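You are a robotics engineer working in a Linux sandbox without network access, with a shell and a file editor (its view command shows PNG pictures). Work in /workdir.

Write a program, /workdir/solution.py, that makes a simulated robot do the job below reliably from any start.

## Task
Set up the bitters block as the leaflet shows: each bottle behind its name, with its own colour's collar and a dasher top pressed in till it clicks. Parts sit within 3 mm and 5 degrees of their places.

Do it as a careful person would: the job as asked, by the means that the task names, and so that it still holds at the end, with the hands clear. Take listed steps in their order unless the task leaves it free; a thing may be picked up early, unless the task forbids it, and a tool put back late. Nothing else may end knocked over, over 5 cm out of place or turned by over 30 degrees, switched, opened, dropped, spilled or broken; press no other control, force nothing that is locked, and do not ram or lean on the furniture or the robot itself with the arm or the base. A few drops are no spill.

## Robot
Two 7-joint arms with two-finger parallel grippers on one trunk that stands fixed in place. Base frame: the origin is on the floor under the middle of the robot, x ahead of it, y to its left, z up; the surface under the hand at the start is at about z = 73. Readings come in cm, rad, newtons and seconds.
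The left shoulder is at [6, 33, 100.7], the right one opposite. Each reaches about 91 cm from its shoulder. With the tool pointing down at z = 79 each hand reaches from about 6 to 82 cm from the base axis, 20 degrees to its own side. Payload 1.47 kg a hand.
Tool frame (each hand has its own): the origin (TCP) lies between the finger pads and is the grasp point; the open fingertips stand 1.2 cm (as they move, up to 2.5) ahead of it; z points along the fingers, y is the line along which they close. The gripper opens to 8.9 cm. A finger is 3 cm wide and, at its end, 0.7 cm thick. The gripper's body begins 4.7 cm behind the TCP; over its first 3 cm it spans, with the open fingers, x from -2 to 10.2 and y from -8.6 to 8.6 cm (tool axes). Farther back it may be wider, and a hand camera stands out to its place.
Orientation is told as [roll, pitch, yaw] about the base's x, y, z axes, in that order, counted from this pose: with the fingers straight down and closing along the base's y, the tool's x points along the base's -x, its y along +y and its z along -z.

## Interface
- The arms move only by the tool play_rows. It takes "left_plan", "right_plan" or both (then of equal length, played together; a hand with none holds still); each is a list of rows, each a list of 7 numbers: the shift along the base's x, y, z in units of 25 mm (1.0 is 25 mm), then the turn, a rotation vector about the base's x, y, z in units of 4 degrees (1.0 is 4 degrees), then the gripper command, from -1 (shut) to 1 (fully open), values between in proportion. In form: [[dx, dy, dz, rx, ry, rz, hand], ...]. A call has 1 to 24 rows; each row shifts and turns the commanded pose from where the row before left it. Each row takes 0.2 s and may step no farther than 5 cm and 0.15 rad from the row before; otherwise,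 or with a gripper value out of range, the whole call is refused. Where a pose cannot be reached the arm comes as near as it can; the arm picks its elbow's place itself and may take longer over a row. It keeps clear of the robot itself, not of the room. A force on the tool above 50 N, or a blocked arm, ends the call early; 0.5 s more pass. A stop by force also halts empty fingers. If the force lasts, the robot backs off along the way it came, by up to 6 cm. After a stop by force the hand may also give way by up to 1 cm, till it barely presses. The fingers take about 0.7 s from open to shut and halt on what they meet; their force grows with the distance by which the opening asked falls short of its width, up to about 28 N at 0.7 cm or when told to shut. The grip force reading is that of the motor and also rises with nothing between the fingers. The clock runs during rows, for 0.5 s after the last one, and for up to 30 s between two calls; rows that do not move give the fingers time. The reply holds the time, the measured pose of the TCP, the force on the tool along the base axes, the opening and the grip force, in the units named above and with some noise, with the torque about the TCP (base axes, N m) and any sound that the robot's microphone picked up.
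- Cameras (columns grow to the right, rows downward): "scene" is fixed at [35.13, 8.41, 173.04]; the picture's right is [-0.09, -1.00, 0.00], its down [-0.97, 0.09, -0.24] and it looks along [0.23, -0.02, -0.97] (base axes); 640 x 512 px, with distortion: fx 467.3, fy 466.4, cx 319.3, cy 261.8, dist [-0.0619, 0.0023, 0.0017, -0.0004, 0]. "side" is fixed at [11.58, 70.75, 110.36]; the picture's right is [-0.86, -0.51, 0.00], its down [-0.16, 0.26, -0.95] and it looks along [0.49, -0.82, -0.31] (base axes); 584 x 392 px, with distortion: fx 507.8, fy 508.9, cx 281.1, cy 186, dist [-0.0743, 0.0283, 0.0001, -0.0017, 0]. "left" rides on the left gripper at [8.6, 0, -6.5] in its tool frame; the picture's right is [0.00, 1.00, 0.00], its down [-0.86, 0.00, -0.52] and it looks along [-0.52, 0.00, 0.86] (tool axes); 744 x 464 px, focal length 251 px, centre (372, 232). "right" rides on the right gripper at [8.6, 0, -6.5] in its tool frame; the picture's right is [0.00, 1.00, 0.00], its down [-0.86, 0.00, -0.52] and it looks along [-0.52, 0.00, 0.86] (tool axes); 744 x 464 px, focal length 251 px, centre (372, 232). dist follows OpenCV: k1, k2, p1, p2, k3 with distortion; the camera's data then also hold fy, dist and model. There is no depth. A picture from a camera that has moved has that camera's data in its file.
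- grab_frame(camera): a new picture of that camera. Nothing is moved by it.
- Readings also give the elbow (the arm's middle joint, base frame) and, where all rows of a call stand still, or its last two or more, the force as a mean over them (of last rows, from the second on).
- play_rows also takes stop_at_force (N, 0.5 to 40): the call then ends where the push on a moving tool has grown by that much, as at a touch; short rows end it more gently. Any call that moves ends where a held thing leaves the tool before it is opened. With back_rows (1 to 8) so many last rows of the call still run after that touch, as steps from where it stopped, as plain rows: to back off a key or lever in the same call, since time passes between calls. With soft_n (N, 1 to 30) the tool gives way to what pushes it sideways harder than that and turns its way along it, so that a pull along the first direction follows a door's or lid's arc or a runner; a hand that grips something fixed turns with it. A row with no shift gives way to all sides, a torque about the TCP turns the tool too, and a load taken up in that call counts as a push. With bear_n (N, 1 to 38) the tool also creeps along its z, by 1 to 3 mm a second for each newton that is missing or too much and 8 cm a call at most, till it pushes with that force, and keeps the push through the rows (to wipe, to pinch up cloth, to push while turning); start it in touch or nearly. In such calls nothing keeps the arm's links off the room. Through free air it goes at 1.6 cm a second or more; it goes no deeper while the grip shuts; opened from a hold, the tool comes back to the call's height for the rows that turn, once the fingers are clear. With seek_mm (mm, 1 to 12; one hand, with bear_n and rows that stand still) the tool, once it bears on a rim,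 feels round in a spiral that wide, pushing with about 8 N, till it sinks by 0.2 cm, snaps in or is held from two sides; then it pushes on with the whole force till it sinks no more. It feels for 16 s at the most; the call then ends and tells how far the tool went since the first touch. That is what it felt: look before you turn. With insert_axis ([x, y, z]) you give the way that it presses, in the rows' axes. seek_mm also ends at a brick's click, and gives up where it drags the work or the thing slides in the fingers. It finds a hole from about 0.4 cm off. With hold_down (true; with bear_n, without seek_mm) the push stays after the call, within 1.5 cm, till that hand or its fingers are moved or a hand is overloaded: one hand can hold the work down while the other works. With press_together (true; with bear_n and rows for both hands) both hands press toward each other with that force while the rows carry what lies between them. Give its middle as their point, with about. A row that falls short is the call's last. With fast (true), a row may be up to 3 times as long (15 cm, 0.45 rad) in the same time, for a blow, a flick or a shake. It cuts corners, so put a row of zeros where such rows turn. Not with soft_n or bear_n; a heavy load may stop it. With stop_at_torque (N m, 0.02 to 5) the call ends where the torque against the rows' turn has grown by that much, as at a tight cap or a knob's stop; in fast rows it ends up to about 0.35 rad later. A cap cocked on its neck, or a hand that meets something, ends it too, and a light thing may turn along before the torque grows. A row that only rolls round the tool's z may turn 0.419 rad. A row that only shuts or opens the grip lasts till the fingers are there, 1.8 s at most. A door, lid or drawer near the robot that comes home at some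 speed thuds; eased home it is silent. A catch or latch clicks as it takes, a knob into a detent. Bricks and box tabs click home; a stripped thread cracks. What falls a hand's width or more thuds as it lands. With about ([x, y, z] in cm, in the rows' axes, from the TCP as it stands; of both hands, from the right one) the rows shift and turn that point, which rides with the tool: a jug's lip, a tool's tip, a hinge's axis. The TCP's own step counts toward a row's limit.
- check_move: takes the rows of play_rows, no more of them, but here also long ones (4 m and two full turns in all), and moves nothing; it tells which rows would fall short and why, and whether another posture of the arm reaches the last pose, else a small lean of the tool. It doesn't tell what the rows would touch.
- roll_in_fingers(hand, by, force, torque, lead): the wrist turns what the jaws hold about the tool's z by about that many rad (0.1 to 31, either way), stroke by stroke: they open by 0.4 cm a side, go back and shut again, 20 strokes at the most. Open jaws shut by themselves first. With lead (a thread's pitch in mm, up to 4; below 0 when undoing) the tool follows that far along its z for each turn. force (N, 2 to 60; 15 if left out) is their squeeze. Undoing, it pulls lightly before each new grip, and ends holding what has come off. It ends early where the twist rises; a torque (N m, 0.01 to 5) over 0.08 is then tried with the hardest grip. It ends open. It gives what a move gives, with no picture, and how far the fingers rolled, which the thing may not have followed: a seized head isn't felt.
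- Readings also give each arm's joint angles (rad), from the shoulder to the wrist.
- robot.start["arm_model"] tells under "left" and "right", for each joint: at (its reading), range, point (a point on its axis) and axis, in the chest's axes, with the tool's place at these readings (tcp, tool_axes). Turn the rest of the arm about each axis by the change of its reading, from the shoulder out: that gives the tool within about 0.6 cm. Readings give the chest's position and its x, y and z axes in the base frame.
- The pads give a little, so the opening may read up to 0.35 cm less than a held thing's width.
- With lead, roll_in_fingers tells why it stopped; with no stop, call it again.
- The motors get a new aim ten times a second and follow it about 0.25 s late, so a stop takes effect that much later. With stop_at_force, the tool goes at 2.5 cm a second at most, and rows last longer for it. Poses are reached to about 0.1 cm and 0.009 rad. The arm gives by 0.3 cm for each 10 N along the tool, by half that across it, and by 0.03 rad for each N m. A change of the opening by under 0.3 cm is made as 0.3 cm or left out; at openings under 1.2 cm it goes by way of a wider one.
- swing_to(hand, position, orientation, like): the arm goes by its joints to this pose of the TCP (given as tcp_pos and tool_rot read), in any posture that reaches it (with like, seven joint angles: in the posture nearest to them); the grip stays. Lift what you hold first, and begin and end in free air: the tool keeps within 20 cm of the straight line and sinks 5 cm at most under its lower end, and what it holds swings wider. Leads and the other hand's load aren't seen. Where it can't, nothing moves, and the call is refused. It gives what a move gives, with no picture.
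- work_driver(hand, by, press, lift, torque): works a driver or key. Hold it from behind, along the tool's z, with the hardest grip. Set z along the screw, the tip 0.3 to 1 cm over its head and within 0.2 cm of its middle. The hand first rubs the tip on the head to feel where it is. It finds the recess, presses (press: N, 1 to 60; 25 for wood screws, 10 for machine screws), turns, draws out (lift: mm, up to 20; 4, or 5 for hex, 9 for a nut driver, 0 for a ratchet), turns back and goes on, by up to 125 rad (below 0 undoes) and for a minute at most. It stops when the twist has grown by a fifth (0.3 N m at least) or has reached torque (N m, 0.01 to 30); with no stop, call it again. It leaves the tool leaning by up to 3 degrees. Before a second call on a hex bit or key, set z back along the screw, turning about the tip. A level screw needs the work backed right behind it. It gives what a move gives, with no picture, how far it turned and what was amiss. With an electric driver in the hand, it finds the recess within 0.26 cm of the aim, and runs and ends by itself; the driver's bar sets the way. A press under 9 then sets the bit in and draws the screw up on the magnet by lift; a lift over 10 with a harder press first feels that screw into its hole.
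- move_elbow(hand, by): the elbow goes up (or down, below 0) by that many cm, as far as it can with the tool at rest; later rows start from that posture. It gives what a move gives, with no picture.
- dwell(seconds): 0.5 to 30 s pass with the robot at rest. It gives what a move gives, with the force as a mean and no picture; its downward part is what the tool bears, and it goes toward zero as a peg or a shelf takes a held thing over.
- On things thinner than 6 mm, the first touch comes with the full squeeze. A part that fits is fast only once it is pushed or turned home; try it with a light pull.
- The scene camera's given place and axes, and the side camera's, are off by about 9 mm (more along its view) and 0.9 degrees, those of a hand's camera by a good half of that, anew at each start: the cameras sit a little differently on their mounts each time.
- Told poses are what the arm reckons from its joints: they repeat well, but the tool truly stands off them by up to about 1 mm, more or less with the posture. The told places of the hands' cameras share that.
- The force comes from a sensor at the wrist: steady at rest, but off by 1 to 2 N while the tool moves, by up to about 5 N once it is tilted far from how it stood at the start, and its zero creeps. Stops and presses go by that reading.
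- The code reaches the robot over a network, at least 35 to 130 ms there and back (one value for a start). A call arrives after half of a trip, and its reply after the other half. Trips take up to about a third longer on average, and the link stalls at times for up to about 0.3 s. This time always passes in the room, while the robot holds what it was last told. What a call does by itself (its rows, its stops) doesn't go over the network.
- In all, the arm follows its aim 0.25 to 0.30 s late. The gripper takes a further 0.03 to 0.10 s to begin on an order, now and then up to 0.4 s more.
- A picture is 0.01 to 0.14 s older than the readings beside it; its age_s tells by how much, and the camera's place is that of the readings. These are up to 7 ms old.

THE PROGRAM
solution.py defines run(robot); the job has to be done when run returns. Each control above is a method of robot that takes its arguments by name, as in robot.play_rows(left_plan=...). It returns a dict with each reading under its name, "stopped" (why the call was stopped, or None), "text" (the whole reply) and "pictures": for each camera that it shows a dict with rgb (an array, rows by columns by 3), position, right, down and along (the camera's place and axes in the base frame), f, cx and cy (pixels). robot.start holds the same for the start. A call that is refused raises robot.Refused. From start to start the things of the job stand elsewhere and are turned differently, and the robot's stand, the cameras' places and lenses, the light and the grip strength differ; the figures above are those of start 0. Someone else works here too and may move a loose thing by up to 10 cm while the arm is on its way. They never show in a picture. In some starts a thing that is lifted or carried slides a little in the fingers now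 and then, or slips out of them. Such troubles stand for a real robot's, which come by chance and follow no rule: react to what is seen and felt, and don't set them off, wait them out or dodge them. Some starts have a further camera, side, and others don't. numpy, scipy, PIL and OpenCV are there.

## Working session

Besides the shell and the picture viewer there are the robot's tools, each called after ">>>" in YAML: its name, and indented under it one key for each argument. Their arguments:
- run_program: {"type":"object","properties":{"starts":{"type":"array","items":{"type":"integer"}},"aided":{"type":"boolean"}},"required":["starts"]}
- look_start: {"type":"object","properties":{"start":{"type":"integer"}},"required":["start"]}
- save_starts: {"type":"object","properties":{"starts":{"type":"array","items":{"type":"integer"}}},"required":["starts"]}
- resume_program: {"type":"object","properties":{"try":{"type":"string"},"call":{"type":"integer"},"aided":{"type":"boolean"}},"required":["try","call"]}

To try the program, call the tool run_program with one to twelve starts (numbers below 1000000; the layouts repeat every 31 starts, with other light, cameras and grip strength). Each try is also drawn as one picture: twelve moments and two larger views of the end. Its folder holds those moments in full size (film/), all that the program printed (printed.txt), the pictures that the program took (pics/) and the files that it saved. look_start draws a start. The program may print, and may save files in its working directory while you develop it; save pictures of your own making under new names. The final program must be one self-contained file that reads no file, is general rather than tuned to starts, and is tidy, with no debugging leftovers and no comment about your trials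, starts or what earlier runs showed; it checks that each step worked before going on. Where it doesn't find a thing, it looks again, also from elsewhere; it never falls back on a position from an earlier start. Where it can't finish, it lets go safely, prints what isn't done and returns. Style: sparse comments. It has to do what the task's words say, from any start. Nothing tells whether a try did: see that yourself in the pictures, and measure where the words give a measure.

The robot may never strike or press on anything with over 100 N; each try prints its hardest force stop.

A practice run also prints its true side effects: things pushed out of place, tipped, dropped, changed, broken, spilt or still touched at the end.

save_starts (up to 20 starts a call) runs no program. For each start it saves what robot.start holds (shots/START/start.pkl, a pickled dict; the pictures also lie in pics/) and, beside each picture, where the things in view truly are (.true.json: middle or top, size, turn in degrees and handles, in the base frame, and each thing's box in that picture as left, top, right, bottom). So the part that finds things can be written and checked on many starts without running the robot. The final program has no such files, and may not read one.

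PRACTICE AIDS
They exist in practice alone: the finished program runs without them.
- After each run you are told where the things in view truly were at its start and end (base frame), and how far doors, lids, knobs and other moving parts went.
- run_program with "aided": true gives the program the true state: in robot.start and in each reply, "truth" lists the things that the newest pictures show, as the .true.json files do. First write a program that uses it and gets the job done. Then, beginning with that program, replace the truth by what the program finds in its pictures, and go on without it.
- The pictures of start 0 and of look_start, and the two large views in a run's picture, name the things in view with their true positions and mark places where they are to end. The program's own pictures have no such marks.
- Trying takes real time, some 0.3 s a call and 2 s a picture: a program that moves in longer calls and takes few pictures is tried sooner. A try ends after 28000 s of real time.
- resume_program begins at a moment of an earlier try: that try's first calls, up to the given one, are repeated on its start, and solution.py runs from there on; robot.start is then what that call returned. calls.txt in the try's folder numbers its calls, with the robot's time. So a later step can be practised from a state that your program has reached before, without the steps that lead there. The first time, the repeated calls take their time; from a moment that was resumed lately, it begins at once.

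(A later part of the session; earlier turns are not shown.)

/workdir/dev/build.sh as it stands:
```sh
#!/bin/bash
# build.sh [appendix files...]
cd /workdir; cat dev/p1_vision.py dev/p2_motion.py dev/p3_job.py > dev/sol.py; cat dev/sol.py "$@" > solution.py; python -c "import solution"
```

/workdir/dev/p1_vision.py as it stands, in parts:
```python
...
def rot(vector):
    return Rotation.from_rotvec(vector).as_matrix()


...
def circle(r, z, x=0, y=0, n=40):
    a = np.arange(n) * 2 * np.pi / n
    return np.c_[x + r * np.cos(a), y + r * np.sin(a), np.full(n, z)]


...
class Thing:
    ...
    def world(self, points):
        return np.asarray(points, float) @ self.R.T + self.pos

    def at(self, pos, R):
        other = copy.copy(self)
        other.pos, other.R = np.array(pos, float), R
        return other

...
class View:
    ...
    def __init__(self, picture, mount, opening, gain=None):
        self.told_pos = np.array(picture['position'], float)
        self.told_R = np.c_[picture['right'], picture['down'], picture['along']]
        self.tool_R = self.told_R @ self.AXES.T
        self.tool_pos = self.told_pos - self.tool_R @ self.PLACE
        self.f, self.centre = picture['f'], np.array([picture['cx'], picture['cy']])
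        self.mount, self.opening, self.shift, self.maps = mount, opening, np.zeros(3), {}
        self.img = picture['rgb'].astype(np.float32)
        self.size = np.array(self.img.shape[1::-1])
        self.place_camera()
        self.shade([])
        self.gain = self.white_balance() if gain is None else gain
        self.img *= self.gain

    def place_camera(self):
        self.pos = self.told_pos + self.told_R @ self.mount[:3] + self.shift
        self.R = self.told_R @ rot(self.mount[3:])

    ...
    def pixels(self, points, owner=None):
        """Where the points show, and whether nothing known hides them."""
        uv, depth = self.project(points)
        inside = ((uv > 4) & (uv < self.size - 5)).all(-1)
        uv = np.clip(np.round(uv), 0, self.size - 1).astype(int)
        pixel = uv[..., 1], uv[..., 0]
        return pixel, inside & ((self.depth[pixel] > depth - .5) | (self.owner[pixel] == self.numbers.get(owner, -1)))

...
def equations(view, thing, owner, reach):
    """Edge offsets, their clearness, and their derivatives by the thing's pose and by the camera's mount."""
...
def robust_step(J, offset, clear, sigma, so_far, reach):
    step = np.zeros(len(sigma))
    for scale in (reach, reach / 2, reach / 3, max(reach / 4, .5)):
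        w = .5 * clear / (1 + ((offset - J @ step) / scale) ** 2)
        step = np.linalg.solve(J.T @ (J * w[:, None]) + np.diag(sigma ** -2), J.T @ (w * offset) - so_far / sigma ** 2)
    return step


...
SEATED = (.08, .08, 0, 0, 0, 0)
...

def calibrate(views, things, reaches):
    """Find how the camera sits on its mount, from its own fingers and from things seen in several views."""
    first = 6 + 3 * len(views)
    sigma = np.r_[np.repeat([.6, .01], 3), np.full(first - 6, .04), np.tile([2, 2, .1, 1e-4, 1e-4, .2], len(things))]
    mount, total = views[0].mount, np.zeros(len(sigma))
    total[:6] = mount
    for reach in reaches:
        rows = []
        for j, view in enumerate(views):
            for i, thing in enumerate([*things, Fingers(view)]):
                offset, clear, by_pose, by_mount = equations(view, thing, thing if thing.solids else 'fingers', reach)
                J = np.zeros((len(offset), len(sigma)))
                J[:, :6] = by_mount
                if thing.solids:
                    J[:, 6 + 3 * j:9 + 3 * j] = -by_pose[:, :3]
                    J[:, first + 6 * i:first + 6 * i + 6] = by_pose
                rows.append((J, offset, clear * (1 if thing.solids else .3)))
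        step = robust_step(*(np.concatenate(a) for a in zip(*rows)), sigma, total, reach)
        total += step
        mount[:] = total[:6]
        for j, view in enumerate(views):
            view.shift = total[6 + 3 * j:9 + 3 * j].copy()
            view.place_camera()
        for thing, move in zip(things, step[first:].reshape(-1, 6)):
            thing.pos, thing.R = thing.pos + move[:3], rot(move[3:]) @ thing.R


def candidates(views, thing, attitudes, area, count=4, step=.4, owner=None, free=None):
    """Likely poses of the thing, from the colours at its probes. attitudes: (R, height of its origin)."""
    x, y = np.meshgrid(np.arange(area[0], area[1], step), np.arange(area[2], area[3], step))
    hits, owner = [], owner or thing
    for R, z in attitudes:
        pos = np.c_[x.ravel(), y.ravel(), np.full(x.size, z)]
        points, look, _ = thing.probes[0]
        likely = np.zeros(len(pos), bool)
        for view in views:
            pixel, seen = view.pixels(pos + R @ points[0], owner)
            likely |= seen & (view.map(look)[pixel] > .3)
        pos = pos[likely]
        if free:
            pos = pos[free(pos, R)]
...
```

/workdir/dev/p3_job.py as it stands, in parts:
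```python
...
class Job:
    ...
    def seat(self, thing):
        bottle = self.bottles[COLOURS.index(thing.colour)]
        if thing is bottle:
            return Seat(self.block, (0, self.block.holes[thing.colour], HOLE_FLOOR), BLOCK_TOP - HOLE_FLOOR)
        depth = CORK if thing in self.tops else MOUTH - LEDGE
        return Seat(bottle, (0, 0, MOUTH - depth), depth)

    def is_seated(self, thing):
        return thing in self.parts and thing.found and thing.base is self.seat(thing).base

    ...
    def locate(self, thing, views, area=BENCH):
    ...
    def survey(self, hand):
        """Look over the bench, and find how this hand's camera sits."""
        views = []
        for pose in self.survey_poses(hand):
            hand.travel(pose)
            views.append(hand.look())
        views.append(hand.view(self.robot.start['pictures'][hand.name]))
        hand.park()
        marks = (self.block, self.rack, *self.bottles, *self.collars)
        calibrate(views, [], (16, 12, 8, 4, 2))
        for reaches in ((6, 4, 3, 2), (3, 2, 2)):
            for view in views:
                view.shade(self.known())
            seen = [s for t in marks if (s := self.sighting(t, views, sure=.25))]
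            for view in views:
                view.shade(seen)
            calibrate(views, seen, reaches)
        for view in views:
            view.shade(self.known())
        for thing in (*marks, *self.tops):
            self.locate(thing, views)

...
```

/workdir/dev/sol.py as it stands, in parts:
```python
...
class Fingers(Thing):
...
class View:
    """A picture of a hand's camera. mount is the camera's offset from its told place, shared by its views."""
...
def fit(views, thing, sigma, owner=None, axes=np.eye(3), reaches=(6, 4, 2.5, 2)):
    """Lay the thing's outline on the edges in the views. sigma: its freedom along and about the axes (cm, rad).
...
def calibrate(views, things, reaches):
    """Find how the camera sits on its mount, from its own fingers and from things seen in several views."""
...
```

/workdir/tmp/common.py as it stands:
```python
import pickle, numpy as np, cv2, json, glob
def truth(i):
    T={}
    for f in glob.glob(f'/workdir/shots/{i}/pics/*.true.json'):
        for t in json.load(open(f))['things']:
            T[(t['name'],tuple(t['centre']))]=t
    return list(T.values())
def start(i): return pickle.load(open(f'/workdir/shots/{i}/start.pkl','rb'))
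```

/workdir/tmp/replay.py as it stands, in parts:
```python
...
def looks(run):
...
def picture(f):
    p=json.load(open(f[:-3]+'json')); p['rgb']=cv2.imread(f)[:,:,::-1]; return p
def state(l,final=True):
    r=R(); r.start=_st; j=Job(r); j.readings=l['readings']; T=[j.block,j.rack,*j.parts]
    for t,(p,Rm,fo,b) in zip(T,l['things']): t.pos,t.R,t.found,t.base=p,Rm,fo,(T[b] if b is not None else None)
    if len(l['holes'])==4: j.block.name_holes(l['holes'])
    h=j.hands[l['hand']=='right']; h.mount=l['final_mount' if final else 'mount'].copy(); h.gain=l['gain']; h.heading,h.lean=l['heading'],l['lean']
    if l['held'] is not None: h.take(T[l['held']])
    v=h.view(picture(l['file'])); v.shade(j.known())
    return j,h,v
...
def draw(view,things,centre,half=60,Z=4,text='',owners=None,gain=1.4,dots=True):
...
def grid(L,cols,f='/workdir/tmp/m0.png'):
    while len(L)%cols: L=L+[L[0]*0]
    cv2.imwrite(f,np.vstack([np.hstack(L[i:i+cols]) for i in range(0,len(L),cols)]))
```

```bash
cd /workdir && sed -n '110,125p;128,133p;150,162p' runs/014_start7/log.txt | cut -c1-420; echo; grep -A3 -B4 "lowered False" runs/014_start15/log.txt | cut -c1-420; grep -A3 -B1 "bear_n': 38" runs/014_start15/log.txt | head -8 | cut -c1-300
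```

```text
 112.5   look k=12
 112.5  sight block [64.17 -5.12 73.  ] q ([0.94], 1) err [-0.13  0.08  0.  ] tilt 0/0 (0.1s)
 112.5   #37 play r 4  [59.58  4.8  90.12] F [ 0.   0.  -0.5] w 1.99 j [ 0.6  0.5 -0.   1.7 -0.2  0.6  0.5] 
 114.0   look k=13
 114.0  sight block [64.18 -5.18 73.  ] q ([0.88], 1) err [-0.12  0.02  0.  ] tilt 0/0 (0.1s)
 114.0   look k=14
 114.0  in hand [-4.25 -0.04 11.21] axis [ 0.34 -0.   -0.94] q ([0.81, 0.75, 0.68, 0.68], 12) err [-0.15 -0.1  -0.17] tilt 0/0 (0.2s)
 114.0   #40 play r 1  [59.85  5.01 90.07] F [ 0.2 -0.1 -0.8] w 1.99 j [ 0.6  0.5 -0.   1.7 -0.2  0.6  0.5] 
 115.3   #41 play r 1  [59.74  4.99 90.04] F [ 0.1  0.  -0.9] w 1.99 j [ 0.6  0.5 -0.   1.7 -0.2  0.6  0.5] 
 116.1   #42 play r 15 {'stop_at_force': 6} [59.72  4.88 88.42] F [-0.3  0.  -0.7] w 1.99 j [ 0.6  0.5 -0.   1.7 -0.2  0.6  0.5] {'stopped': 'row 8 (right hand): touch'}
 118.3  lowered False [-0.04 -0.07  2.03] heading 15 lean 20 (3.1s)
 118.3   #43 play r 4 {'bear_n': 10, 'insert_axis': [-0.17561214452638332, -0.12379806242021851, -0.9766444657512554], 'seek_mm': 5} [59.3   3.87 86.24] F [3.4 4.6 5.7] w 1.99 j [ 0.6  0.5  0.   1.8 -0.2  0.5  0.5] {'the right tool went since the first touch': '[-0.11, -0.83, -0.02]'}
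 137.2   #44 play r 2 {'stop_at_force': 6} [59.31  3.87 86.23] F [0.6 0.6 1.3] w 1.99 j [ 0.6  0.5  0.   1.8 -0.2  0.5  0.5] {'stopped': 'row 2 (right hand): touch'}
 138.4  lowered True [-0.32 -0.79 -0.16] heading 17 lean 21 (2.2s)
 138.4   #45 play r 1  [59.31  3.87 86.22] F [ 0.   0.1 -0.2] w 4.17 j [ 0.6  0.5  0.   1.8 -0.2  0.5  0.5] 
 139.4   #46 play r 3  [59.35  3.91 90.39] F [ 0.  -0.1  0.1] w 4.17 j [ 0.6  0.4  0.   1.8 -0.2  0.6  0.5] 
 145.8   #48 play l 12  [69.65 20.51 90.81] F [0.  0.4 0.3] w 4.2 j [ 0.1  0.5  0.2  1.7 -0.4  0.7  0.7] 
 148.8   look k=15
 148.8  sight orange bottle [68.46 19.6  73.  ] q ([0.73, 0.73, 0.24, 0.16], 5) err [-1.14 -0.9   0.  ] tilt 0/0 (0.1s)
 148.8  picked False  (7.2s)
 148.8 PLAN orange bottle to block tilt 0: 0.1 left w 2.04 heading 15 slant 20 (0.9s)
 148.8   #50 play l 2  [68.46 19.62 90.89] F [0.1 0.5 0.3] w 4.2 j [ 0.1  0.4  0.2  1.8 -0.4  0.7  0.8] 
 164.0   #62 play l 4  [61.4  -1.91 90.18] F [ 0.2 -0.1 -0.6] w 1.99 j [ 0.7  0.5 -0.1  1.7 -0.1  0.6  0.4] 
 165.5   look k=20
 165.5  sight block [62.93 -5.9  73.  ] q ([0.78], 1) err [-1.27 -0.2   0.  ] tilt 0/0 (0.1s)
 165.5   look k=21
 165.5  in hand [-4.11  0.17 11.05] axis [ 0.35  0.03 -0.94] q ([0.85, 0.85, 0.85, 0.81], 12) err [-1.33 -0.15  0.09] tilt 2/1 (0.3s)
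 165.5   #65 play l 2  [61.4  -2.38 89.83] F [ 0.1  0.  -0.4] w 1.99 j [ 0.7  0.5 -0.1  1.7 -0.1  0.6  0.4] 
 167.0   #66 play l 1  [61.39 -2.49 89.77] F [ 0.   0.1 -0.5] w 1.99 j [ 0.7  0.5 -0.1  1.7 -0.1  0.6  0.4] 
 167.8   #67 play l 15 {'stop_at_force': 6} [61.41 -2.38 88.48] F [0.1 0.7 0.1] w 1.99 j [ 0.7  0.5 -0.1  1.7 -0.1  0.6  0.4] {'stopped': 'row 7 (left hand): touch'}
 169.8  lowered False [0.02 0.12 2.29] heading -15 lean 20 (3.5s)
 169.8   #68 play l 4 {'bear_n': 10, 'insert_axis': [-0.18107928110531113, 0.11565413748992891, -0.9766444657512554], 'seek_mm': 5} [60.26 -2.85 86.25] F [ 1.5 -1.4  5.6] w 1.99 j [ 0.7  0.5 -0.2  1.8 -0.1  0.5  0.5] {'the left tool went since the first touch': '[-0.73, -0.65, -0.06]'}
 182.0   #69 play l 3 {'stop_at_force': 6} [60.3  -2.88 86.2 ] F [0.4 0.5 0.9] w 1.99 j [ 0.7  0.5 -0.2  1.8 -0.1  0.5  0.5] {'stopped': 'row 3 (left hand): touch'}
 183.3  lowered True [-0.93 -0.52  0.01] heading -14 lean 21 (2.7s)
 183.3   #70 play l 1  [60.3  -2.88 86.19] F [0.1 0.1 0.4] w 4.17 j [ 0.7  0.5 -0.2  1.8 -0.1  0.5  0.5] 

  91.2   #41 play r 1  [66.17 10.64 89.8 ] F [ 0.2 -0.4 -0.4] w 2.0 j [ 0.6  0.7 -0.   1.4 -0.1  0.6  0.2] 
  92.0   #42 play r 1  [66.11 10.53 89.79] F [ 0.2 -0.7 -0.5] w 2.0 j [ 0.6  0.7 -0.   1.4 -0.1  0.6  0.2] 
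  92.8   #43 play r 1  [66.22 10.53 89.74] F [ 0.2 -0.3 -0.3] w 2.0 j [ 0.6  0.7 -0.   1.4 -0.1  0.6  0.2] 
  93.5   #44 play r 15 {'stop_at_force': 6} [66.16 10.54 88.45] F [ 0.2 -0.5 -0.2] w 2.0 j [ 0.6  0.7 -0.   1.4 -0.1  0.6  0.2] {'stopped': 'row 8 (right hand): touch'}
  95.7  lowered False [ 0.   -0.03  2.28] heading 30 lean 26 (3.2s)
  95.7   #45 play r 4 {'bear_n': 10, 'insert_axis': [-0.17407251919723749, -0.12595373604813412, -0.9766444657512554], 'seek_mm': 5} [65.35  9.67 86.32] F [ 5.5 -0.6  6.7] w 2.0 j [ 0.7  0.7 -0.   1.5 -0.1  0.5  0.2] {'the right tool went since the first touch': '[-0.48, -0.69, -0.01]'}
 114.7   #46 play r 3 {'stop_at_force': 6} [65.35  9.7  86.32] F [ 0.9 -0.1  1.4] w 2.0 j [ 0.7  0.7 -0.   1.5 -0.1  0.5  0.2] {'stopped': 'row 3 (right hand): touch'}
 115.9  lowered True [-0.58 -0.95  0.15] heading 29 lean 27 (2.2s)
--
 201.8   #112 play r 1  [ 63.76 -12.06  89.78] F [-0.1  0.  -0.9] w 2.08 j [ 0.3  0.4  0.   1.9  0.2  0.6 -0.7] 
 202.6   #113 play r 1  [ 63.62 -12.17  89.82] F [ 0.1  0.  -0.4] w 2.08 j [ 0.3  0.4  0.   1.9  0.3  0.6 -0.7] 
 203.3   #114 play r 1  [ 63.75 -12.06  89.84] F [ 0.1 -0.1 -0.6] w 2.08 j [ 0.3  0.4  0.   1.9  0.2  0.6 -0.7] 
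 204.1   #115 play r 15 {'stop_at_force': 6} [ 63.68 -12.05  88.43] F [-0.9 -0.6 -0.9] w 2.08 j [ 0.3  0.4  0.1  1.9  0.3  0.6 -0.7] {'stopped': 'row 7 (right hand): touch'}
 206.1  lowered False [-0.05  0.05  2.25] heading 45 lean 20 (3.3s)
 206.1   #116 play r 4 {'bear_n': 10, 'insert_axis': [-0.20196451023128092, -0.07332068037869319, -0.9766444657512554], 'seek_mm': 5} [ 63.04 -12.79  86.19] F [2.3 1.8 6.6] w 2.08 j [ 0.2  0.4  0.1  2.   0.3  0.5 -0.8] {'the right tool went since the first touch': '[-0.3, -0.53, -0.02]'}
 224.9   #117 play r 3 {'stop_at_force': 6} [ 63.07 -12.77  86.18] F [-0.3  0.3  0.7] w 2.08 j [ 0.2  0.4  0.1  2.   0.3  0.5 -0.8] {'stopped': 'row 3 (right hand): touch'}
 226.1  lowered True [-0.56 -0.49  0.  ] heading 47 lean 21 (2.3s)
 352.8   #205 play r 8 {'stop_at_force': 4} [66.16  9.63 90.06] F [ 0.4 -0.5  0.8] w 1.36 j [ 0.8  0.7 -0.2  1.4  0.1  0.6  0. ] {'stopped': 'row 7 (right hand): touch'}
 354.8   #206 play r 15 {'bear_n': 38, 'insert_axis': [-0.17532331007698923, -0.12420677319616492, -0.9766444657512554]} [66.15  9.63 89.93] F [-0.7 -1.   2.8] w 1.36 j [ 0.8  0.7 -0.2  1.5  0.1  0.5  0. ] {'stopped': 'row 15 (right hand): the arm was blocked (hand on something outside)', 'heard': '
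 358.9   #207 play r 6  [66.78 10.08 93.3 ] F [ 0.4 -0.3 -0.3] w 1.36 j [ 0.8  0.7 -0.2  1.4  0.1  0.6  0. ] 
 360.6   #208 play r 1  [66.78 10.07 93.31] F [ 0.3 -0.4 -0.2] w 3.68 j [ 0.8  0.7 -0.2  1.4  0.1  0.6  0. ] 
 361.6  pressed True (19.9s)
--
 388.9   #230 play r 8 {'stop_at_force': 4} [65.15  2.47 90.04] F [-0.4 -0.3  0.7] w 1.4 j [ 0.7  0.5 -0.2  1.7 -0.1  0.5  0.4] {'stopped': 'row 7 (right hand): touch'}
 390.9   #231 play r 15 {'bear_n': 38, 'insert_axis': [-0.1842836806263221, -0.11047674243464721, -0.9766444657512554]} [65.14  2.42 89.94] F [-0.8 -0.5  3.6] w 1.4 j [ 0.7  0.5 -0.2  1.7 -0.1  0.4  0.4] {'stopped': 'row 15 (right hand): the arm was blocked (hand on something outside)', 'heard': 'sn
```

View /workdir/runs/014_start7/film.png

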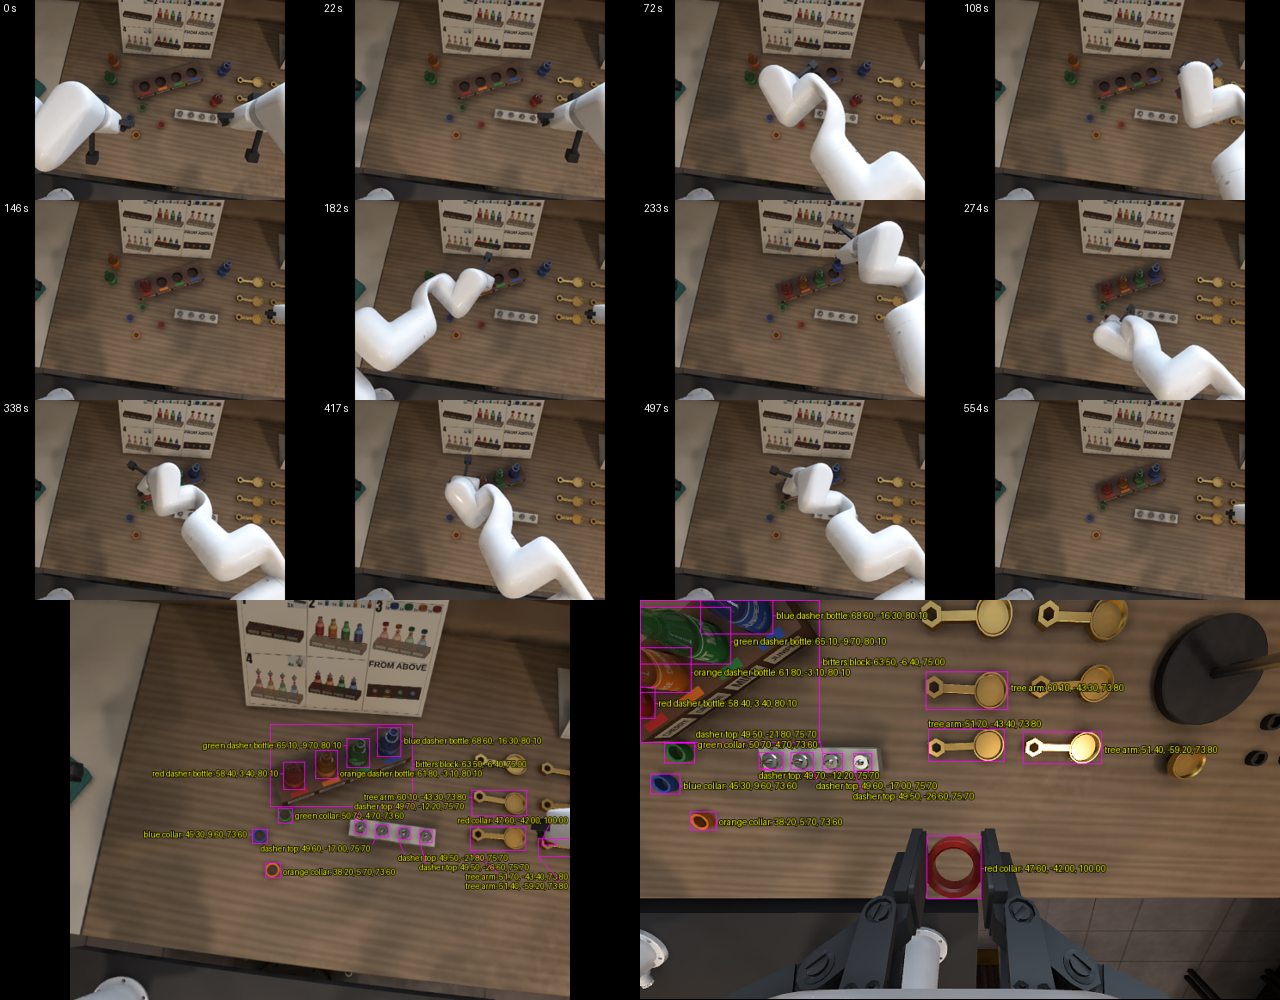

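```bash
cd /workdir && sed -n '12,48p' runs/014_start7/log.txt | grep sight | cut -c1-170; sed -n '250,272p' runs/014_start7/log.txt | grep -v "#" | cut -c1-170; cd tmp; cat > a.py <<'EOF'
from replay import *
L=looks('014_start7')
G=[]
for l in L[:4]:
    j,h,v=state(l); print(h.gain)
    G.append(cv2.resize(np.clip(v.img*1.3,0,255).astype(np.uint8)[::-1,::-1,::-1].copy(),None,fx=.9,fy=.9))
grid(G,2)
EOF
python a.py
```

```text
  24.2  sight block None q ([0.17, 0.12, 0.11], 3)  (12.5s)
  24.2  sight rack None q ([0.17, 0.15, 0.13], 3)  (6.7s)
  24.2  sight red bottle None q ([0.23, 0.21, 0.2, 0.19], 16)  (24.7s)
  24.2  sight orange bottle [68.15 20.93 73.  ] q ([0.28, 0.27, 0.19, 0.1], 4) err [-1.45  0.43  0.  ] tilt 0/0 (1.9s)
  24.2  sight green bottle None q ([0.24, 0.23, 0.19, 0.16], 16)  (14.6s)
  24.2  sight blue bottle None q ([0.22, 0.21, 0.19, 0.17], 16)  (7.0s)
  24.2  sight red collar [43.07 -3.32 73.  ] q ([0.34, 0.25, 0.2], 3) err [-0.93  1.28  0.05] tilt 0/0 (0.7s)
  24.2  sight orange collar [38.09  7.14 73.  ] q ([0.35, 0.21], 2) err [-0.11  1.44  0.05] tilt 0/0 (0.3s)
  24.2  sight green collar None q ([0.16, 0.12, 0.09], 3)  (5.0s)
  24.2  sight blue collar [ 72.59 -32.37  74.55] q ([0.35, 0.32, 0.29, 0.29], 13) err [ 27.78 -41.55   0.95] tilt 90/0 (5.4s)
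  24.2  sight block [63.53 -6.17 73.  ] q ([0.3, 0.26, 0.15], 3) err [-0.77 -0.97  0.  ] tilt 0/0 (7.2s)
  24.2  sight rack [ 49.15 -18.84  73.  ] q ([0.27, 0.21, 0.13], 3) err [-0.45  0.56  0.  ] tilt 0/0 (2.8s)
  24.2  sight red bottle [ 62.99 -32.05  75.25] q ([0.26, 0.22, 0.22, 0.21], 16) err [ 1.87 -0.62 -3.45] tilt 90/0 (5.4s)
  24.2  sight orange bottle [68.4  21.13 73.  ] q ([0.33, 0.28, 0.27, 0.13], 4) err [-1.2   0.63  0.  ] tilt 0/0 (0.4s)
  24.2  sight green bottle None q ([0.23, 0.22, 0.21, 0.14], 16)  (2.7s)
  24.2  sight blue bottle None q ([0.21, 0.2, 0.19, 0.18], 16)  (2.2s)
  24.2  sight red collar [43.36 -3.58 73.  ] q ([0.39, 0.28, 0.25, 0.22], 4) err [-0.64  1.02  0.05] tilt 0/0 (0.2s)
  24.2  sight orange collar [36.98  4.56 73.  ] q ([0.4], 1) err [-1.22 -1.14  0.05] tilt 0/0 (0.1s)
  24.2  sight green collar [49.71  3.63 73.  ] q ([0.29], 1) err [-0.99 -1.07  0.05] tilt 0/0 (0.1s)
  24.2  sight blue collar [44.22  8.53 73.  ] q ([0.36], 1) err [-1.08 -1.07  0.05] tilt 0/0 (0.1s)
  24.2  sight block None q ([0.12, 0.12, 0.11], 3)  (2.9s)
  24.2  sight rack None q ([0.24, 0.16, 0.15], 3)  (3.5s)
  24.2  sight red bottle None q ([0.29, 0.22, 0.21, 0.21], 16)  (8.9s)
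  24.2  sight orange bottle None q ([0.33, 0.29, 0.29, 0.14], 16)  (4.4s)
  24.2  sight green bottle None q ([0.23, 0.22, 0.21, 0.16], 16)  (4.4s)
  24.2  sight blue bottle None q ([0.26, 0.21, 0.19, 0.19], 16)  (5.4s)
  24.2  sight red collar None q ([0.35, 0.35, 0.34, 0.34], 14)  (4.7s)
  24.2  sight orange collar [37.22  4.36 73.  ] q ([0.44, 0.36], 2) err [-0.98 -1.34  0.05] tilt 0/0 (0.2s)
  24.2  sight green collar None q ([0.29, 0.18, 0.18, 0.1], 4)  (2.2s)
  24.2  sight blue collar [ 74.6  -31.13  74.55] q ([0.53, 0.37, 0.31, 0.31], 14) err [ 28.71 -41.01   0.95] tilt 90/0 (2.4s)
  24.2  sight red top [ 83.78 -23.14  75.41] q ([0.48, 0.44, 0.4, 0.39], 12) err [34.69  1.72 -1.4 ] tilt 122/0 (23.9s)
  24.2  sight orange top [ 71.16 -39.03  73.51] q ([0.44, 0.4, 0.39, 0.38], 11) err [ 19.73 -12.3   -1.37] tilt 67/0 (24.7s)
  24.2  sight green top [ 70.37 -38.04  74.25] q ([0.39, 0.33, 0.31, 0.24], 10) err [21.28 -9.38 -1.45] tilt 90/0 (22.5s)
  24.2  sight blue top None q ([0.33, 0.31, 0.3, 0.23], 9)  (25.9s)
 281.4   look k=38
 281.4  sight block None q ([0.24, 0.13, 0.12, 0.1], 4)  (0.2s)
 281.4  sight red bottle None q ([0.13], 1)  (0.0s)
 281.4 TROUBLE attempt the red bottle is no longer where it was
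 281.4 SEARCH red bottle
 289.2   look k=39
 293.5   look k=40
 293.5  sight red bottle None q ([0.32, 0.28, 0.13, 0.13], 16)  (0.6s)
 296.7   look k=41
 296.7  sight red bottle None q ([0.32, 0.28, 0.13, 0.13], 16)  (0.9s)
 300.3   look k=42
 300.3  sight red bottle [57.57  2.69 73.  ] q ([0.59, 0.27, 0.22, 0.2], 4) err [-0.83 -0.81 -1.4 ] tilt 0/0 (0.1s)
[1.35 1.33 1.37]
[1.35 1.33 1.37]
[1.35 1.33 1.37]
[1.35 1.33 1.37]
```

View /workdir/tmp/m0.png

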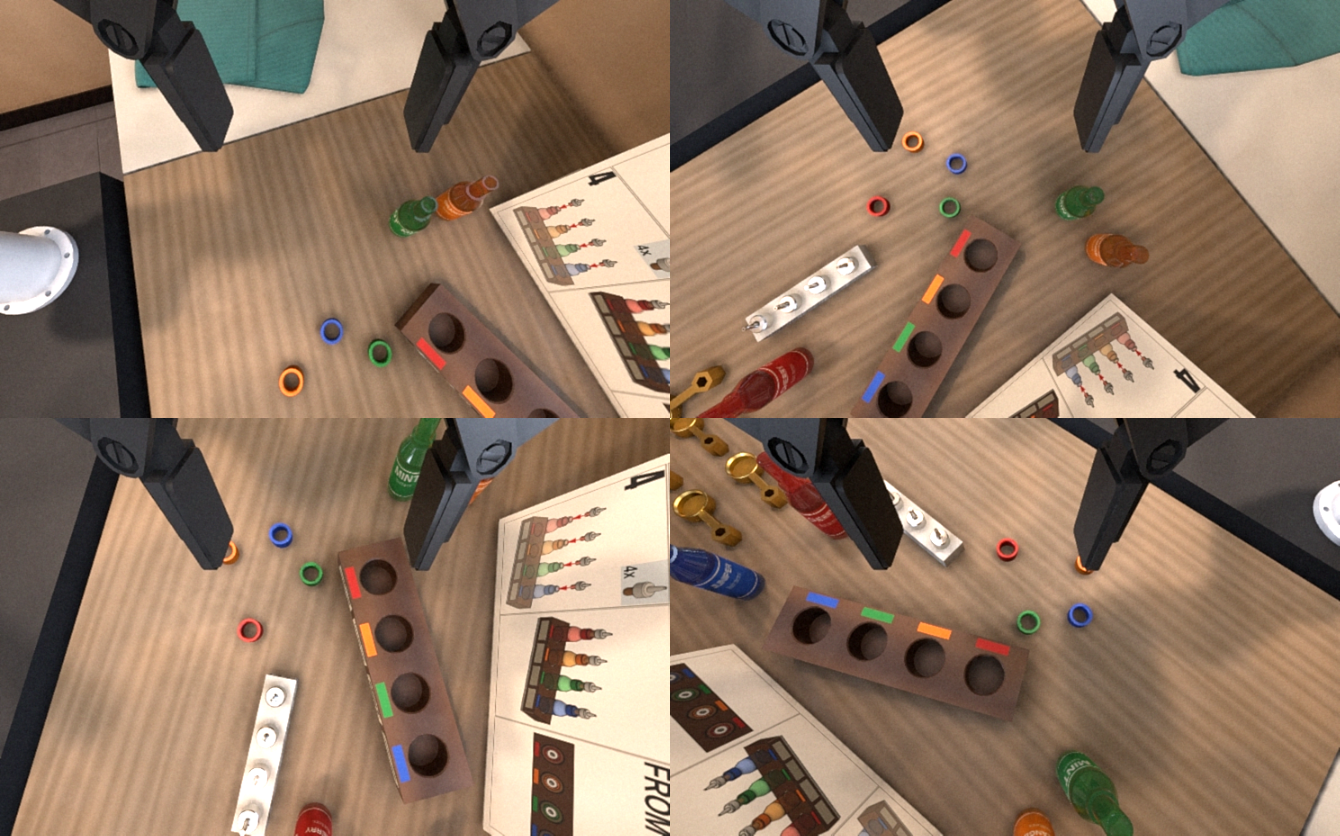

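```bash
cd /workdir/tmp; cat > b.py <<'EOF'
from replay import *
import os
G=[]
for run in sorted(glob.glob('/workdir/runs/01[34]_*')):
    r=run.split('/')[-1]; L=looks(r)
    for hn in ('left','right'):
        S=[l for l in L if l['hand']==hn]
        if len(S)<6: continue
        m=np.zeros(6); V=[View(picture(l['file']),m,l['readings'][hn+'_width'],S[0]['gain'] if S[0]['gain'] is not None else None) for l in S[:5]]
        calibrate(V,[],(16,12,8,4,2)); f=S[-1]['mount']
        q=fit(V,Fingers(V[0]),(1e-3,)*3+(0,)*3,'fingers')[1] if 0 else fit(V[:1],Fingers(V[0]),(1e-3,)*3+(0,)*3,'fingers')[1]
        print(r,hn,m[:3],np.degrees(m[3:]),'final',f[:3],np.degrees(f[3:]),'q %.2f'%q)
        if r=='014_start7': G.append(draw(V[1],[Fingers(V[1])],V[1].tool_pos,130,2.5,owners=['fingers']))
grid(G,2,'/workdir/tmp/m1.png')
EOF
python b.py
```

```text
013_start0 left [0.41 0.39 0.31] [-0.06 -0.05  0.08] final [0.49 0.33 0.33] [-0.47 -0.46  0.29] q 1.00
013_start0 right [ 0.44 -0.24  0.62] [ 0.06 -0.04 -0.31] final [ 0.47 -0.3   0.64] [-0.24 -0.17 -0.35] q 0.84
013_start18 left [-0.33  0.31  0.45] [ 0.02 -0.13 -0.01] final [-0.27  0.3   0.45] [-0.   -0.42  0.14] q 0.98
013_start18 right [-0.4   0.55  0.84] [-0.02 -0.09 -0.3 ] final [-0.44  0.51  0.84] [-0.28  0.1  -0.32] q 0.96
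013_start4 left [0.22 0.26 0.82] [-0.04  0.35  0.42] final [0.16 0.2  0.85] [-0.4   0.56  0.25] q 0.82
013_start4 right [0.23 0.67 0.58] [-0.04  0.02 -0.29] final [0.2  0.62 0.59] [-0.28  0.14 -0.36] q 0.97
013_start9 left [0.62 0.28 0.37] [ 0.02 -0.3  -1.1 ] final [0.58 0.13 0.54] [-0.35  0.4  -0.29] q 0.76
013_start9 right [0.13 0.67 0.03] [-0.09  0.03 -0.13] final [0.1  0.68 0.02] [-0.42  0.18 -0.13] q 0.88
014_start1 left [-0.28  0.21 -0.24] [-0.03 -0.41 -0.58] final [-0.18  0.19 -0.24] [-0.13 -0.86 -0.5 ] q 1.00
014_start1 right [ 0.06 -0.6  -0.5 ] [ 0.06 -0.23 -0.51] final [ 0.05 -0.61 -0.52] [-0.11 -0.29 -0.65] q 0.94
014_start10 left [ 0.14  0.33 -0.88] [-0.14  0.26  0.19] final [ 0.09  0.24 -0.86] [-0.65  0.42  0.28] q 1.00
014_start10 right [ 0.57  0.06 -0.95] [-0.08  0.27  0.04] final [ 0.5   0.06 -0.98] [-0.1   0.56 -0.07] q 0.98
014_start11 left [ 0.61 -0.1   0.18] [-0.01  0.22  0.4 ] final [ 0.62 -0.14  0.2 ] [-0.26  0.14  0.51] q 0.98
014_start11 right [ 0.32 -0.14 -0.87] [-0.    0.15  0.16] final [ 0.34 -0.12 -0.88] [0.12 0.12 0.17] q 0.85
014_start13 right [-0.22 -0.22  0.59] [ 0.12 -0.08  0.17] final [-0.2  -0.32  0.68] [-0.17 -0.5  -0.47] q 0.75
014_start15 left [0.09 0.05 0.68] [0.15 0.01 0.03] final [0.14 0.11 0.65] [ 0.55 -0.23  0.11] q 0.97
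014_start15 right [ 0.59  0.43 -0.25] [-0.12 -0.1  -0.22] final [ 0.66  0.37 -0.22] [-0.45 -0.39 -0.14] q 0.99
014_start3 left [ 0.41 -0.54  0.73] [ 0.18  0.15 -0.45] final [ 0.56 -0.63  0.96] [-0.18  0.07  0.27] q 0.60
014_start3 right [ 0.03 -0.21  0.49] [ 0.09 -0.21 -0.51] final [-0.02 -0.23  0.49] [ 0.01 -0.04 -0.66] q 0.80
014_start5 left [0.05 0.07 0.98] [0.   0.25 0.3 ] final [0.06 0.01 1.  ] [-0.29  0.23  0.21] q 0.96
014_start5 right [0.12 0.12 0.9 ] [ 0.11 -0.1  -0.03] final [0.18 0.16 0.87] [ 0.37 -0.37  0.06] q 0.99
014_start6 left [0.03 0.08 0.29] [0.05 0.26 0.4 ] final [0.03 0.08 0.28] [0.08 0.33 0.56] q 0.89
014_start6 right [-0.29 -0.15 -0.12] [0.07 0.15 0.4 ] final [-0.28 -0.14 -0.14] [0.11 0.19 0.54] q 0.96
014_start7 left [0.05 0.59 0.27] [-0.06 -0.01 -0.07] final [-0.39  0.79 -0.23] [ 0.04 -0.05 -0.99] q 0.09
014_start7 right [ 0.38  0.04 -0.19] [ 0.02  0.02 -0.01] final [ 0.41  0.02 -0.19] [-0.05 -0.09  0.03] q 0.91
014_start8 left [ 0.26 -0.26  0.42] [-0.02  0.05  0.06] final [ 0.37 -0.33  0.44] [-0.45 -0.4   0.23] q 0.95
014_start8 right [ 0.17 -0.34  0.32] [0.14 0.19 0.33] final [ 0.18 -0.3   0.29] [0.36 0.18 0.41] q 0.86
```

```bash
cd /workdir && python - <<'EOF'
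p='dev/p1_vision.py'; s=open(p).read()
a=s.index('def calibrate('); b=s.index('def candidates(')
s=s[:a]+'''def calibrate(views, things, reaches):
    """Find how the camera sits on its mount, from its own fingers and from things seen in several views.

    Returns the share of their outlines that lies on an edge."""
    first = 6 + 3 * len(views)
    sigma = np.r_[np.repeat([.6, .01], 3), np.full(first - 6, .04), np.tile([2, 2, .1, 1e-4, 1e-4, .2], len(things))]
    mount, total = views[0].mount, np.zeros(len(sigma))
    total[:6] = mount
    for reach in reaches:
        rows = []
        for j, view in enumerate(views):
            view.place_camera(total[6 + 3 * j:9 + 3 * j])
            for i, thing in enumerate([*things, Fingers(view)]):
                offset, clear, by_pose, by_mount = equations(view, thing, thing if thing.solids else 'fingers', reach)
                J = np.zeros((len(offset), len(sigma)))
                J[:, :6] = by_mount
                if thing.solids:
                    J[:, 6 + 3 * j:9 + 3 * j] = -by_pose[:, :3]
                    J[:, first + 6 * i:first + 6 * i + 6] = by_pose
                rows.append((J, offset, clear * (.3 if things and not thing.solids else 1)))
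        J, offset, clear = (np.concatenate(a) for a in zip(*rows))
        step = robust_step(J, offset, clear, sigma, total, reach)
        total += step
        mount[:] = total[:6]
        for thing, move in zip(things, step[first:].reshape(-1, 6)):
            thing.pos, thing.R = thing.pos + move[:3], rot(move[3:]) @ thing.R
    for j, view in enumerate(views):
        view.place_camera(total[6 + 3 * j:9 + 3 * j])
    return np.mean(clear * (np.abs(offset - J @ step) < 1))


def calibrate_roughly(views):
    """From the fingers alone, whose edges are alike enough to need many beginnings."""
    mount, trials = views[0].mount, []
    for start in product((-.7, 0, .7), repeat=3):
        mount[:] = *start, 0, 0, 0
        trials.append((calibrate(views[1:3], [], (14, 10, 6, 3, 2)), tuple(mount)))
    mount[:] = max(trials)[1]
    calibrate(views, [], (3, 2))


'''+s[b:]
s=s.replace('''    def place_camera(self):
        self.pos = self.told_pos + self.told_R @ self.mount[:3] + self.shift''','''    def place_camera(self, shift=0):
        self.pos = self.told_pos + self.told_R @ self.mount[:3] + shift''')
s=s.replace("self.mount, self.opening, self.shift, self.maps = mount, opening, np.zeros(3), {}","self.mount, self.opening, self.maps = mount, opening, {}")
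open(p,'w').write(s)
p='dev/p3_job.py'; s=open(p).read()
s=s.replace("calibrate(views, [], (16, 12, 8, 4, 2))","calibrate_roughly(views)")
open(p,'w').write(s)
EOF
dev/build.sh; cd tmp; sed -i 's/calibrate(V,\[\],(16,12,8,4,2))/t0=time.time(); calibrate_roughly(V)/; s/'"'q %.2f'%q"'/'"'q %.2f %.1fs'%(q,time.time()-t0)"'/' b.py; python b.py | awk '{print}' | grep "start7\|start3 \|start9\|start13\|start4\|start0"
cat > c.py <<'EOF'
from replay import *
import collections
res=collections.defaultdict(list)
for run in sorted(glob.glob('/workdir/runs/01[34]_*')):
    r=run.split('/')[-1]
    if r=='014_start7': continue
    for l in looks(r)[10::2]:
        j,h,v=state(l)
        if not j.block.found or np.linalg.norm(v.pos-j.block.pos)>36: continue
        if not j.locate(j.block,[v],(50,80,-20,20)): continue
        for t in j.parts:
            s=j.seat(t)
            if t not in j.bottles and not j.is_seated(s.base): continue
            g=t.at(s.pos,np.eye(3)); g.base=s.base; d=np.linalg.norm(v.pos-g.world([0,0,t.middle]))
            if d>24 or t is h.held: continue
            if not v.pixels(g.world(circle(1.6,t.middle,n=8)),t)[1].mean()>.7: continue
            q=fit([v],g,SEATED,t)[1]
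            res[type(t).__name__,j.is_seated(t),int(d//6)*6].append(q)
for k in sorted(res): print(k,len(res[k]),np.percentile(res[k],[0,5,25,50,75,95,100]))
EOF
python c.py
```

```text
013_start0 left [0.45 0.39 0.31] [-0.09 -0.2   0.13] final [0.49 0.33 0.33] [-0.47 -0.46  0.29] q 1.00 0.7s
013_start0 right [ 0.47 -0.25  0.62] [ 0.01 -0.14 -0.28] final [ 0.47 -0.3   0.64] [-0.24 -0.17 -0.35] q 0.88 0.7s
013_start4 left [0.2  0.25 0.83] [-0.11  0.48  0.43] final [0.16 0.2  0.85] [-0.4   0.56  0.25] q 0.82 0.6s
013_start4 right [0.22 0.67 0.58] [-0.02  0.08 -0.34] final [0.2  0.62 0.59] [-0.28  0.14 -0.36] q 0.98 0.7s
013_start9 left [0.6  0.18 0.53] [-0.1   0.32 -0.13] final [0.58 0.13 0.54] [-0.35  0.4  -0.29] q 0.99 0.8s
013_start9 right [0.12 0.68 0.03] [-0.08  0.07 -0.15] final [0.1  0.68 0.02] [-0.42  0.18 -0.13] q 0.89 0.9s
014_start13 right [-0.24 -0.29  0.67] [ 0.04 -0.37 -0.62] final [-0.2  -0.32  0.68] [-0.17 -0.5  -0.47] q 0.87 0.7s
014_start3 left [ 0.54 -0.58  0.95] [0.03 0.16 0.3 ] final [ 0.56 -0.63  0.96] [-0.18  0.07  0.27] q 0.92 0.8s
014_start3 right [ 0.01 -0.21  0.48] [ 0.12 -0.15 -0.59] final [-0.02 -0.23  0.49] [ 0.01 -0.04 -0.66] q 0.86 0.8s
014_start7 left [-0.78 -0.33 -0.22] [ 0.18 -0.13 -0.14] final [-0.39  0.79 -0.23] [ 0.04 -0.05 -0.99] q 0.97 0.7s
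014_start7 right [ 0.4   0.05 -0.19] [ 0.09 -0.04  0.02] final [ 0.41  0.02 -0.19] [-0.05 -0.09  0.03] q 0.91 0.7s
('Bottle', False, 12) 34 [0.06 0.08 0.1  0.12 0.16 0.2  0.24]
('Bottle', False, 18) 36 [0.02 0.03 0.07 0.13 0.15 0.25 0.3 ]
('Bottle', True, 12) 105 [0.36 0.5  0.58 0.64 0.67 0.74 0.84]
('Bottle', True, 18) 257 [0.32 0.47 0.54 0.61 0.68 0.79 0.92]
('Collar', False, 12) 10 [0.29 0.29 0.31 0.35 0.4  0.41 0.41]
('Collar', False, 18) 27 [0.22 0.22 0.28 0.32 0.37 0.4  0.42]
('Collar', True, 12) 1 [0.64 0.64 0.64 0.64 0.64 0.64 0.64]
('Collar', True, 18) 105 [0.4  0.61 0.68 0.75 0.8  0.9  0.95]
('Top', False, 12) 161 [0.1  0.13 0.2  0.3  0.37 0.43 0.49]
('Top', False, 18) 157 [0.05 0.08 0.15 0.25 0.33 0.42 0.47]
('Top', True, 12) 3 [0.55 0.56 0.58 0.62 0.65 0.68 0.68]
('Top', True, 18) 126 [0.42 0.49 0.58 0.67 0.73 0.8  0.85]
```

```bash
cd /workdir/tmp; cat > moved.py <<'EOF'
from replay import *
for run in sorted(sum((glob.glob('/workdir/runs/'+a) for a in sys.argv[1:]),[])):
    r=run.split('/')[-1]; L=looks(r); last={}
    n=int(r.split('start')[1])
    if n<40:
        from common import truth
        for t in truth(n):
            if t['name'] not in ('dasher top','tree arm'): last[t['name']]=(np.array(t['centre']),-1)
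    for l in L:
        for t in l['truth']:
            if t['name'] in ('dasher top','tree arm') or 'tree' in t['name']: continue
            c=np.array(t['centre'])
            if t['name'] in last:
                p,k=last[t['name']]
                if np.linalg.norm(c-p)>1.5 and abs(c[2]-p[2])<.3 and c[2]<79: print(r,t['name'],p,c,'looks',k,l['k'],'t',l['readings']['clock'])
            last[t['name']]=(c,l['k'])
EOF
python moved.py '01[134]_*'; cd ..; for f in runs/01[34]_*/log.txt; do awk '/picked True/{h=1} /lowered|TROUBLE/{h=0} /swin/{if(h)a++; else b++} END{printf "%d/%d ", a, b}' $f; done; echo; grep -h "stop_at_force': 6" runs/01[34]_*/log.txt | sed 's/.* j \[\([^]]*\)\].*/\1/' | awk '{a=$3<0?-$3:$3; if(a>.6) print}' | head; sed -n '/left the tool/,$p' runs/014_start13/log.txt | grep -v "look k" | head -34 | cut -c1-200
```

```text
2/10 3/13 0/9 1/12 3/5 2/11 1/8 0/1 0/4 0/2 2/6 0/8 2/7 1/8 2/9 0/6 
  83.1   #32 play r 5  [ 62.9  -31.13  97.19] F [0.  0.  0.2] w 0.0 j [-0.1  0.1  0.   2.   0.5  0.8 -1.2] {'stopped': 'row 5 (right hand): the held thing left the tool'}
  84.5 TROUBLE attempt the right arm did not get where it should: stopped in row 5 (right hand): the held thing left the tool; the commanded pose is now the measured one
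  84.5   #33 play r 1  [ 62.9  -31.13  97.19] F [ 0.2  0.  -0.1] w 4.19 j [-0.1  0.1  0.   2.   0.5  0.8 -1.2] 
  85.8 SEARCH red bottle
  85.8   #34 play r 18  [ 59.33 -27.62  96.04] F [ 0.1  0.1 -0.1] w 8.87 j [ 0.2  0.1  0.1  2.1 -0.5  0.8  1.3] 
  90.1   #36 play r 18  [ 59.52 -34.76  96.08] F [0.1 0.3 0.1] w 8.87 j [-0.   0.1 -0.1  2.1  0.5  0.8 -1.3] 
  94.5  sight red bottle [ 63.64 -36.94  73.  ] q ([0.38, 0.35, 0.18, 0.18], 4) err [-0.96  2.26  3.5 ] tilt 0/90 (0.6s)
  94.5 PLAN red bottle to block tilt 0: 0.3 right w 2.04 heading 45 slant 26 (2.3s)
  94.5   #38 play r 4  [ 63.52 -37.07  90.83] F [ 0.5 -0.1  0.4] w 4.25 j [-0.   0.3 -0.1  2.   0.6  0.7 -1.4] 
  97.1  sight red bottle None q ([0.34, 0.26, 0.26, 0.25], 17)  (0.3s)
  97.1 TROUBLE pick the red bottle is no longer where it was
  97.1 TROUBLE attempt the red bottle is no longer where it was
  97.1 SEARCH red bottle
  97.1   #40 play r 19  [ 60.25 -33.12  96.01] F [ 0.   0.  -0.3] w 8.87 j [ 0.4  0.1 -0.3  2.1 -0.5  0.8  1.3] 
 102.1   #42 play r 18  [ 59.95 -40.18  96.  ] F [0.2 0.1 0.1] w 8.87 j [ 0.2  0.1 -0.4  2.   0.6  0.8 -1.3] 
 106.5  sight red bottle [ 60.89 -34.98  75.25] q ([0.95, 0.38, 0.38, 0.37], 16) err [ 0.06 -0.05  0.05] tilt 90/90 (1.6s)
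 106.5 PLAN red bottle to block tilt 0: 7.4 right w 2.04 heading -49 slant 90 (0.3s)
 106.5   #44 play r 19  [ 67.76 -42.9   89.38] F [0.1 0.3 0.2] w 4.15 j [ 0.3  0.7 -0.6  1.4  0.4  1.2  0.5] 
 112.4   #45 swin r 0  [ 67.86 -42.8   89.43] F [0.1 0.1 0. ] w 4.15 j [-0.1  0.6 -0.   1.4  0.   1.1  0.7] 
 113.9  sight red bottle [ 60.87 -35.04  75.25] q ([0.81], 1) err [ 0.04 -0.11  0.05] tilt 90/90 (0.1s)
 113.9   #47 play r 4  [ 67.76 -42.99  80.14] F [0.  0.2 0. ] w 4.15 j [-0.1  0.7 -0.   1.5  0.   0.9  0.7] 
 115.5  sight red bottle [ 60.89 -35.01  75.25] q ([0.78], 1) err [ 0.05 -0.09  0.05] tilt 90/90 (0.1s)
 115.5   #49 play r 1  [ 67.83 -42.87  80.18] F [0.  0.3 0.2] w 4.15 j [-0.1  0.7 -0.   1.5  0.   0.9  0.7] 
 116.5   #50 play r 7 {'stop_at_force': 4} [ 67.88 -42.91  76.98] F [0.1 0.2 0.8] w 4.15 j [-0.1  0.8 -0.   1.5  0.   0.9  0.7] {'stopped': 'row 7 (right hand): touch'}
 118.8 TROUBLE pick the fingers met something on their way down to the red bottle
 118.8 TROUBLE attempt the fingers met something on their way down to the red bottle
 118.8   #51 play r 5  [ 67.85 -42.9   88.92] F [ 0.   0.1 -0.2] w 4.15 j [-0.1  0.6 -0.   1.4  0.   1.1  0.7] 
 120.5 PLAN red bottle to block tilt 0: 7.3 right w 2.04 heading -49 slant 90 (0.3s)
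 120.5   #52 play r 1  [ 67.81 -42.87  89.4 ] F [ 0.   0.2 -0.2] w 4.15 j [-0.1  0.6 -0.   1.4  0.   1.1  0.7] 
 121.6  sight red bottle [ 60.89 -35.01  75.25] q ([0.83], 1) err [ 0.06 -0.09  0.05] tilt 90/90 (0.0s)
 121.6   #54 play r 4  [ 67.84 -42.92  80.22] F [0.  0.3 0. ] w 4.15 j [-0.1  0.7 -0.   1.5  0.   0.9  0.7] 
 123.3  sight red bottle [ 60.89 -35.04  75.25] q ([0.78], 1) err [ 0.05 -0.12  0.05] tilt 90/90 (0.0s)
 123.3   #56 play r 1  [ 67.84 -42.92  80.23] F [ 0.   0.2 -0.2] w 4.15 j [-0.1  0.7 -0.   1.5  0.   0.9  0.7] 
 124.3   #57 play r 7 {'stop_at_force': 4} [ 67.8  -42.88  76.99] F [0.3 0.1 0.7] w 4.15 j [-0.1  0.8 -0.   1.5  0.   0.9  0.7] {'stopped': 'row 7 (right hand): touch'}
```

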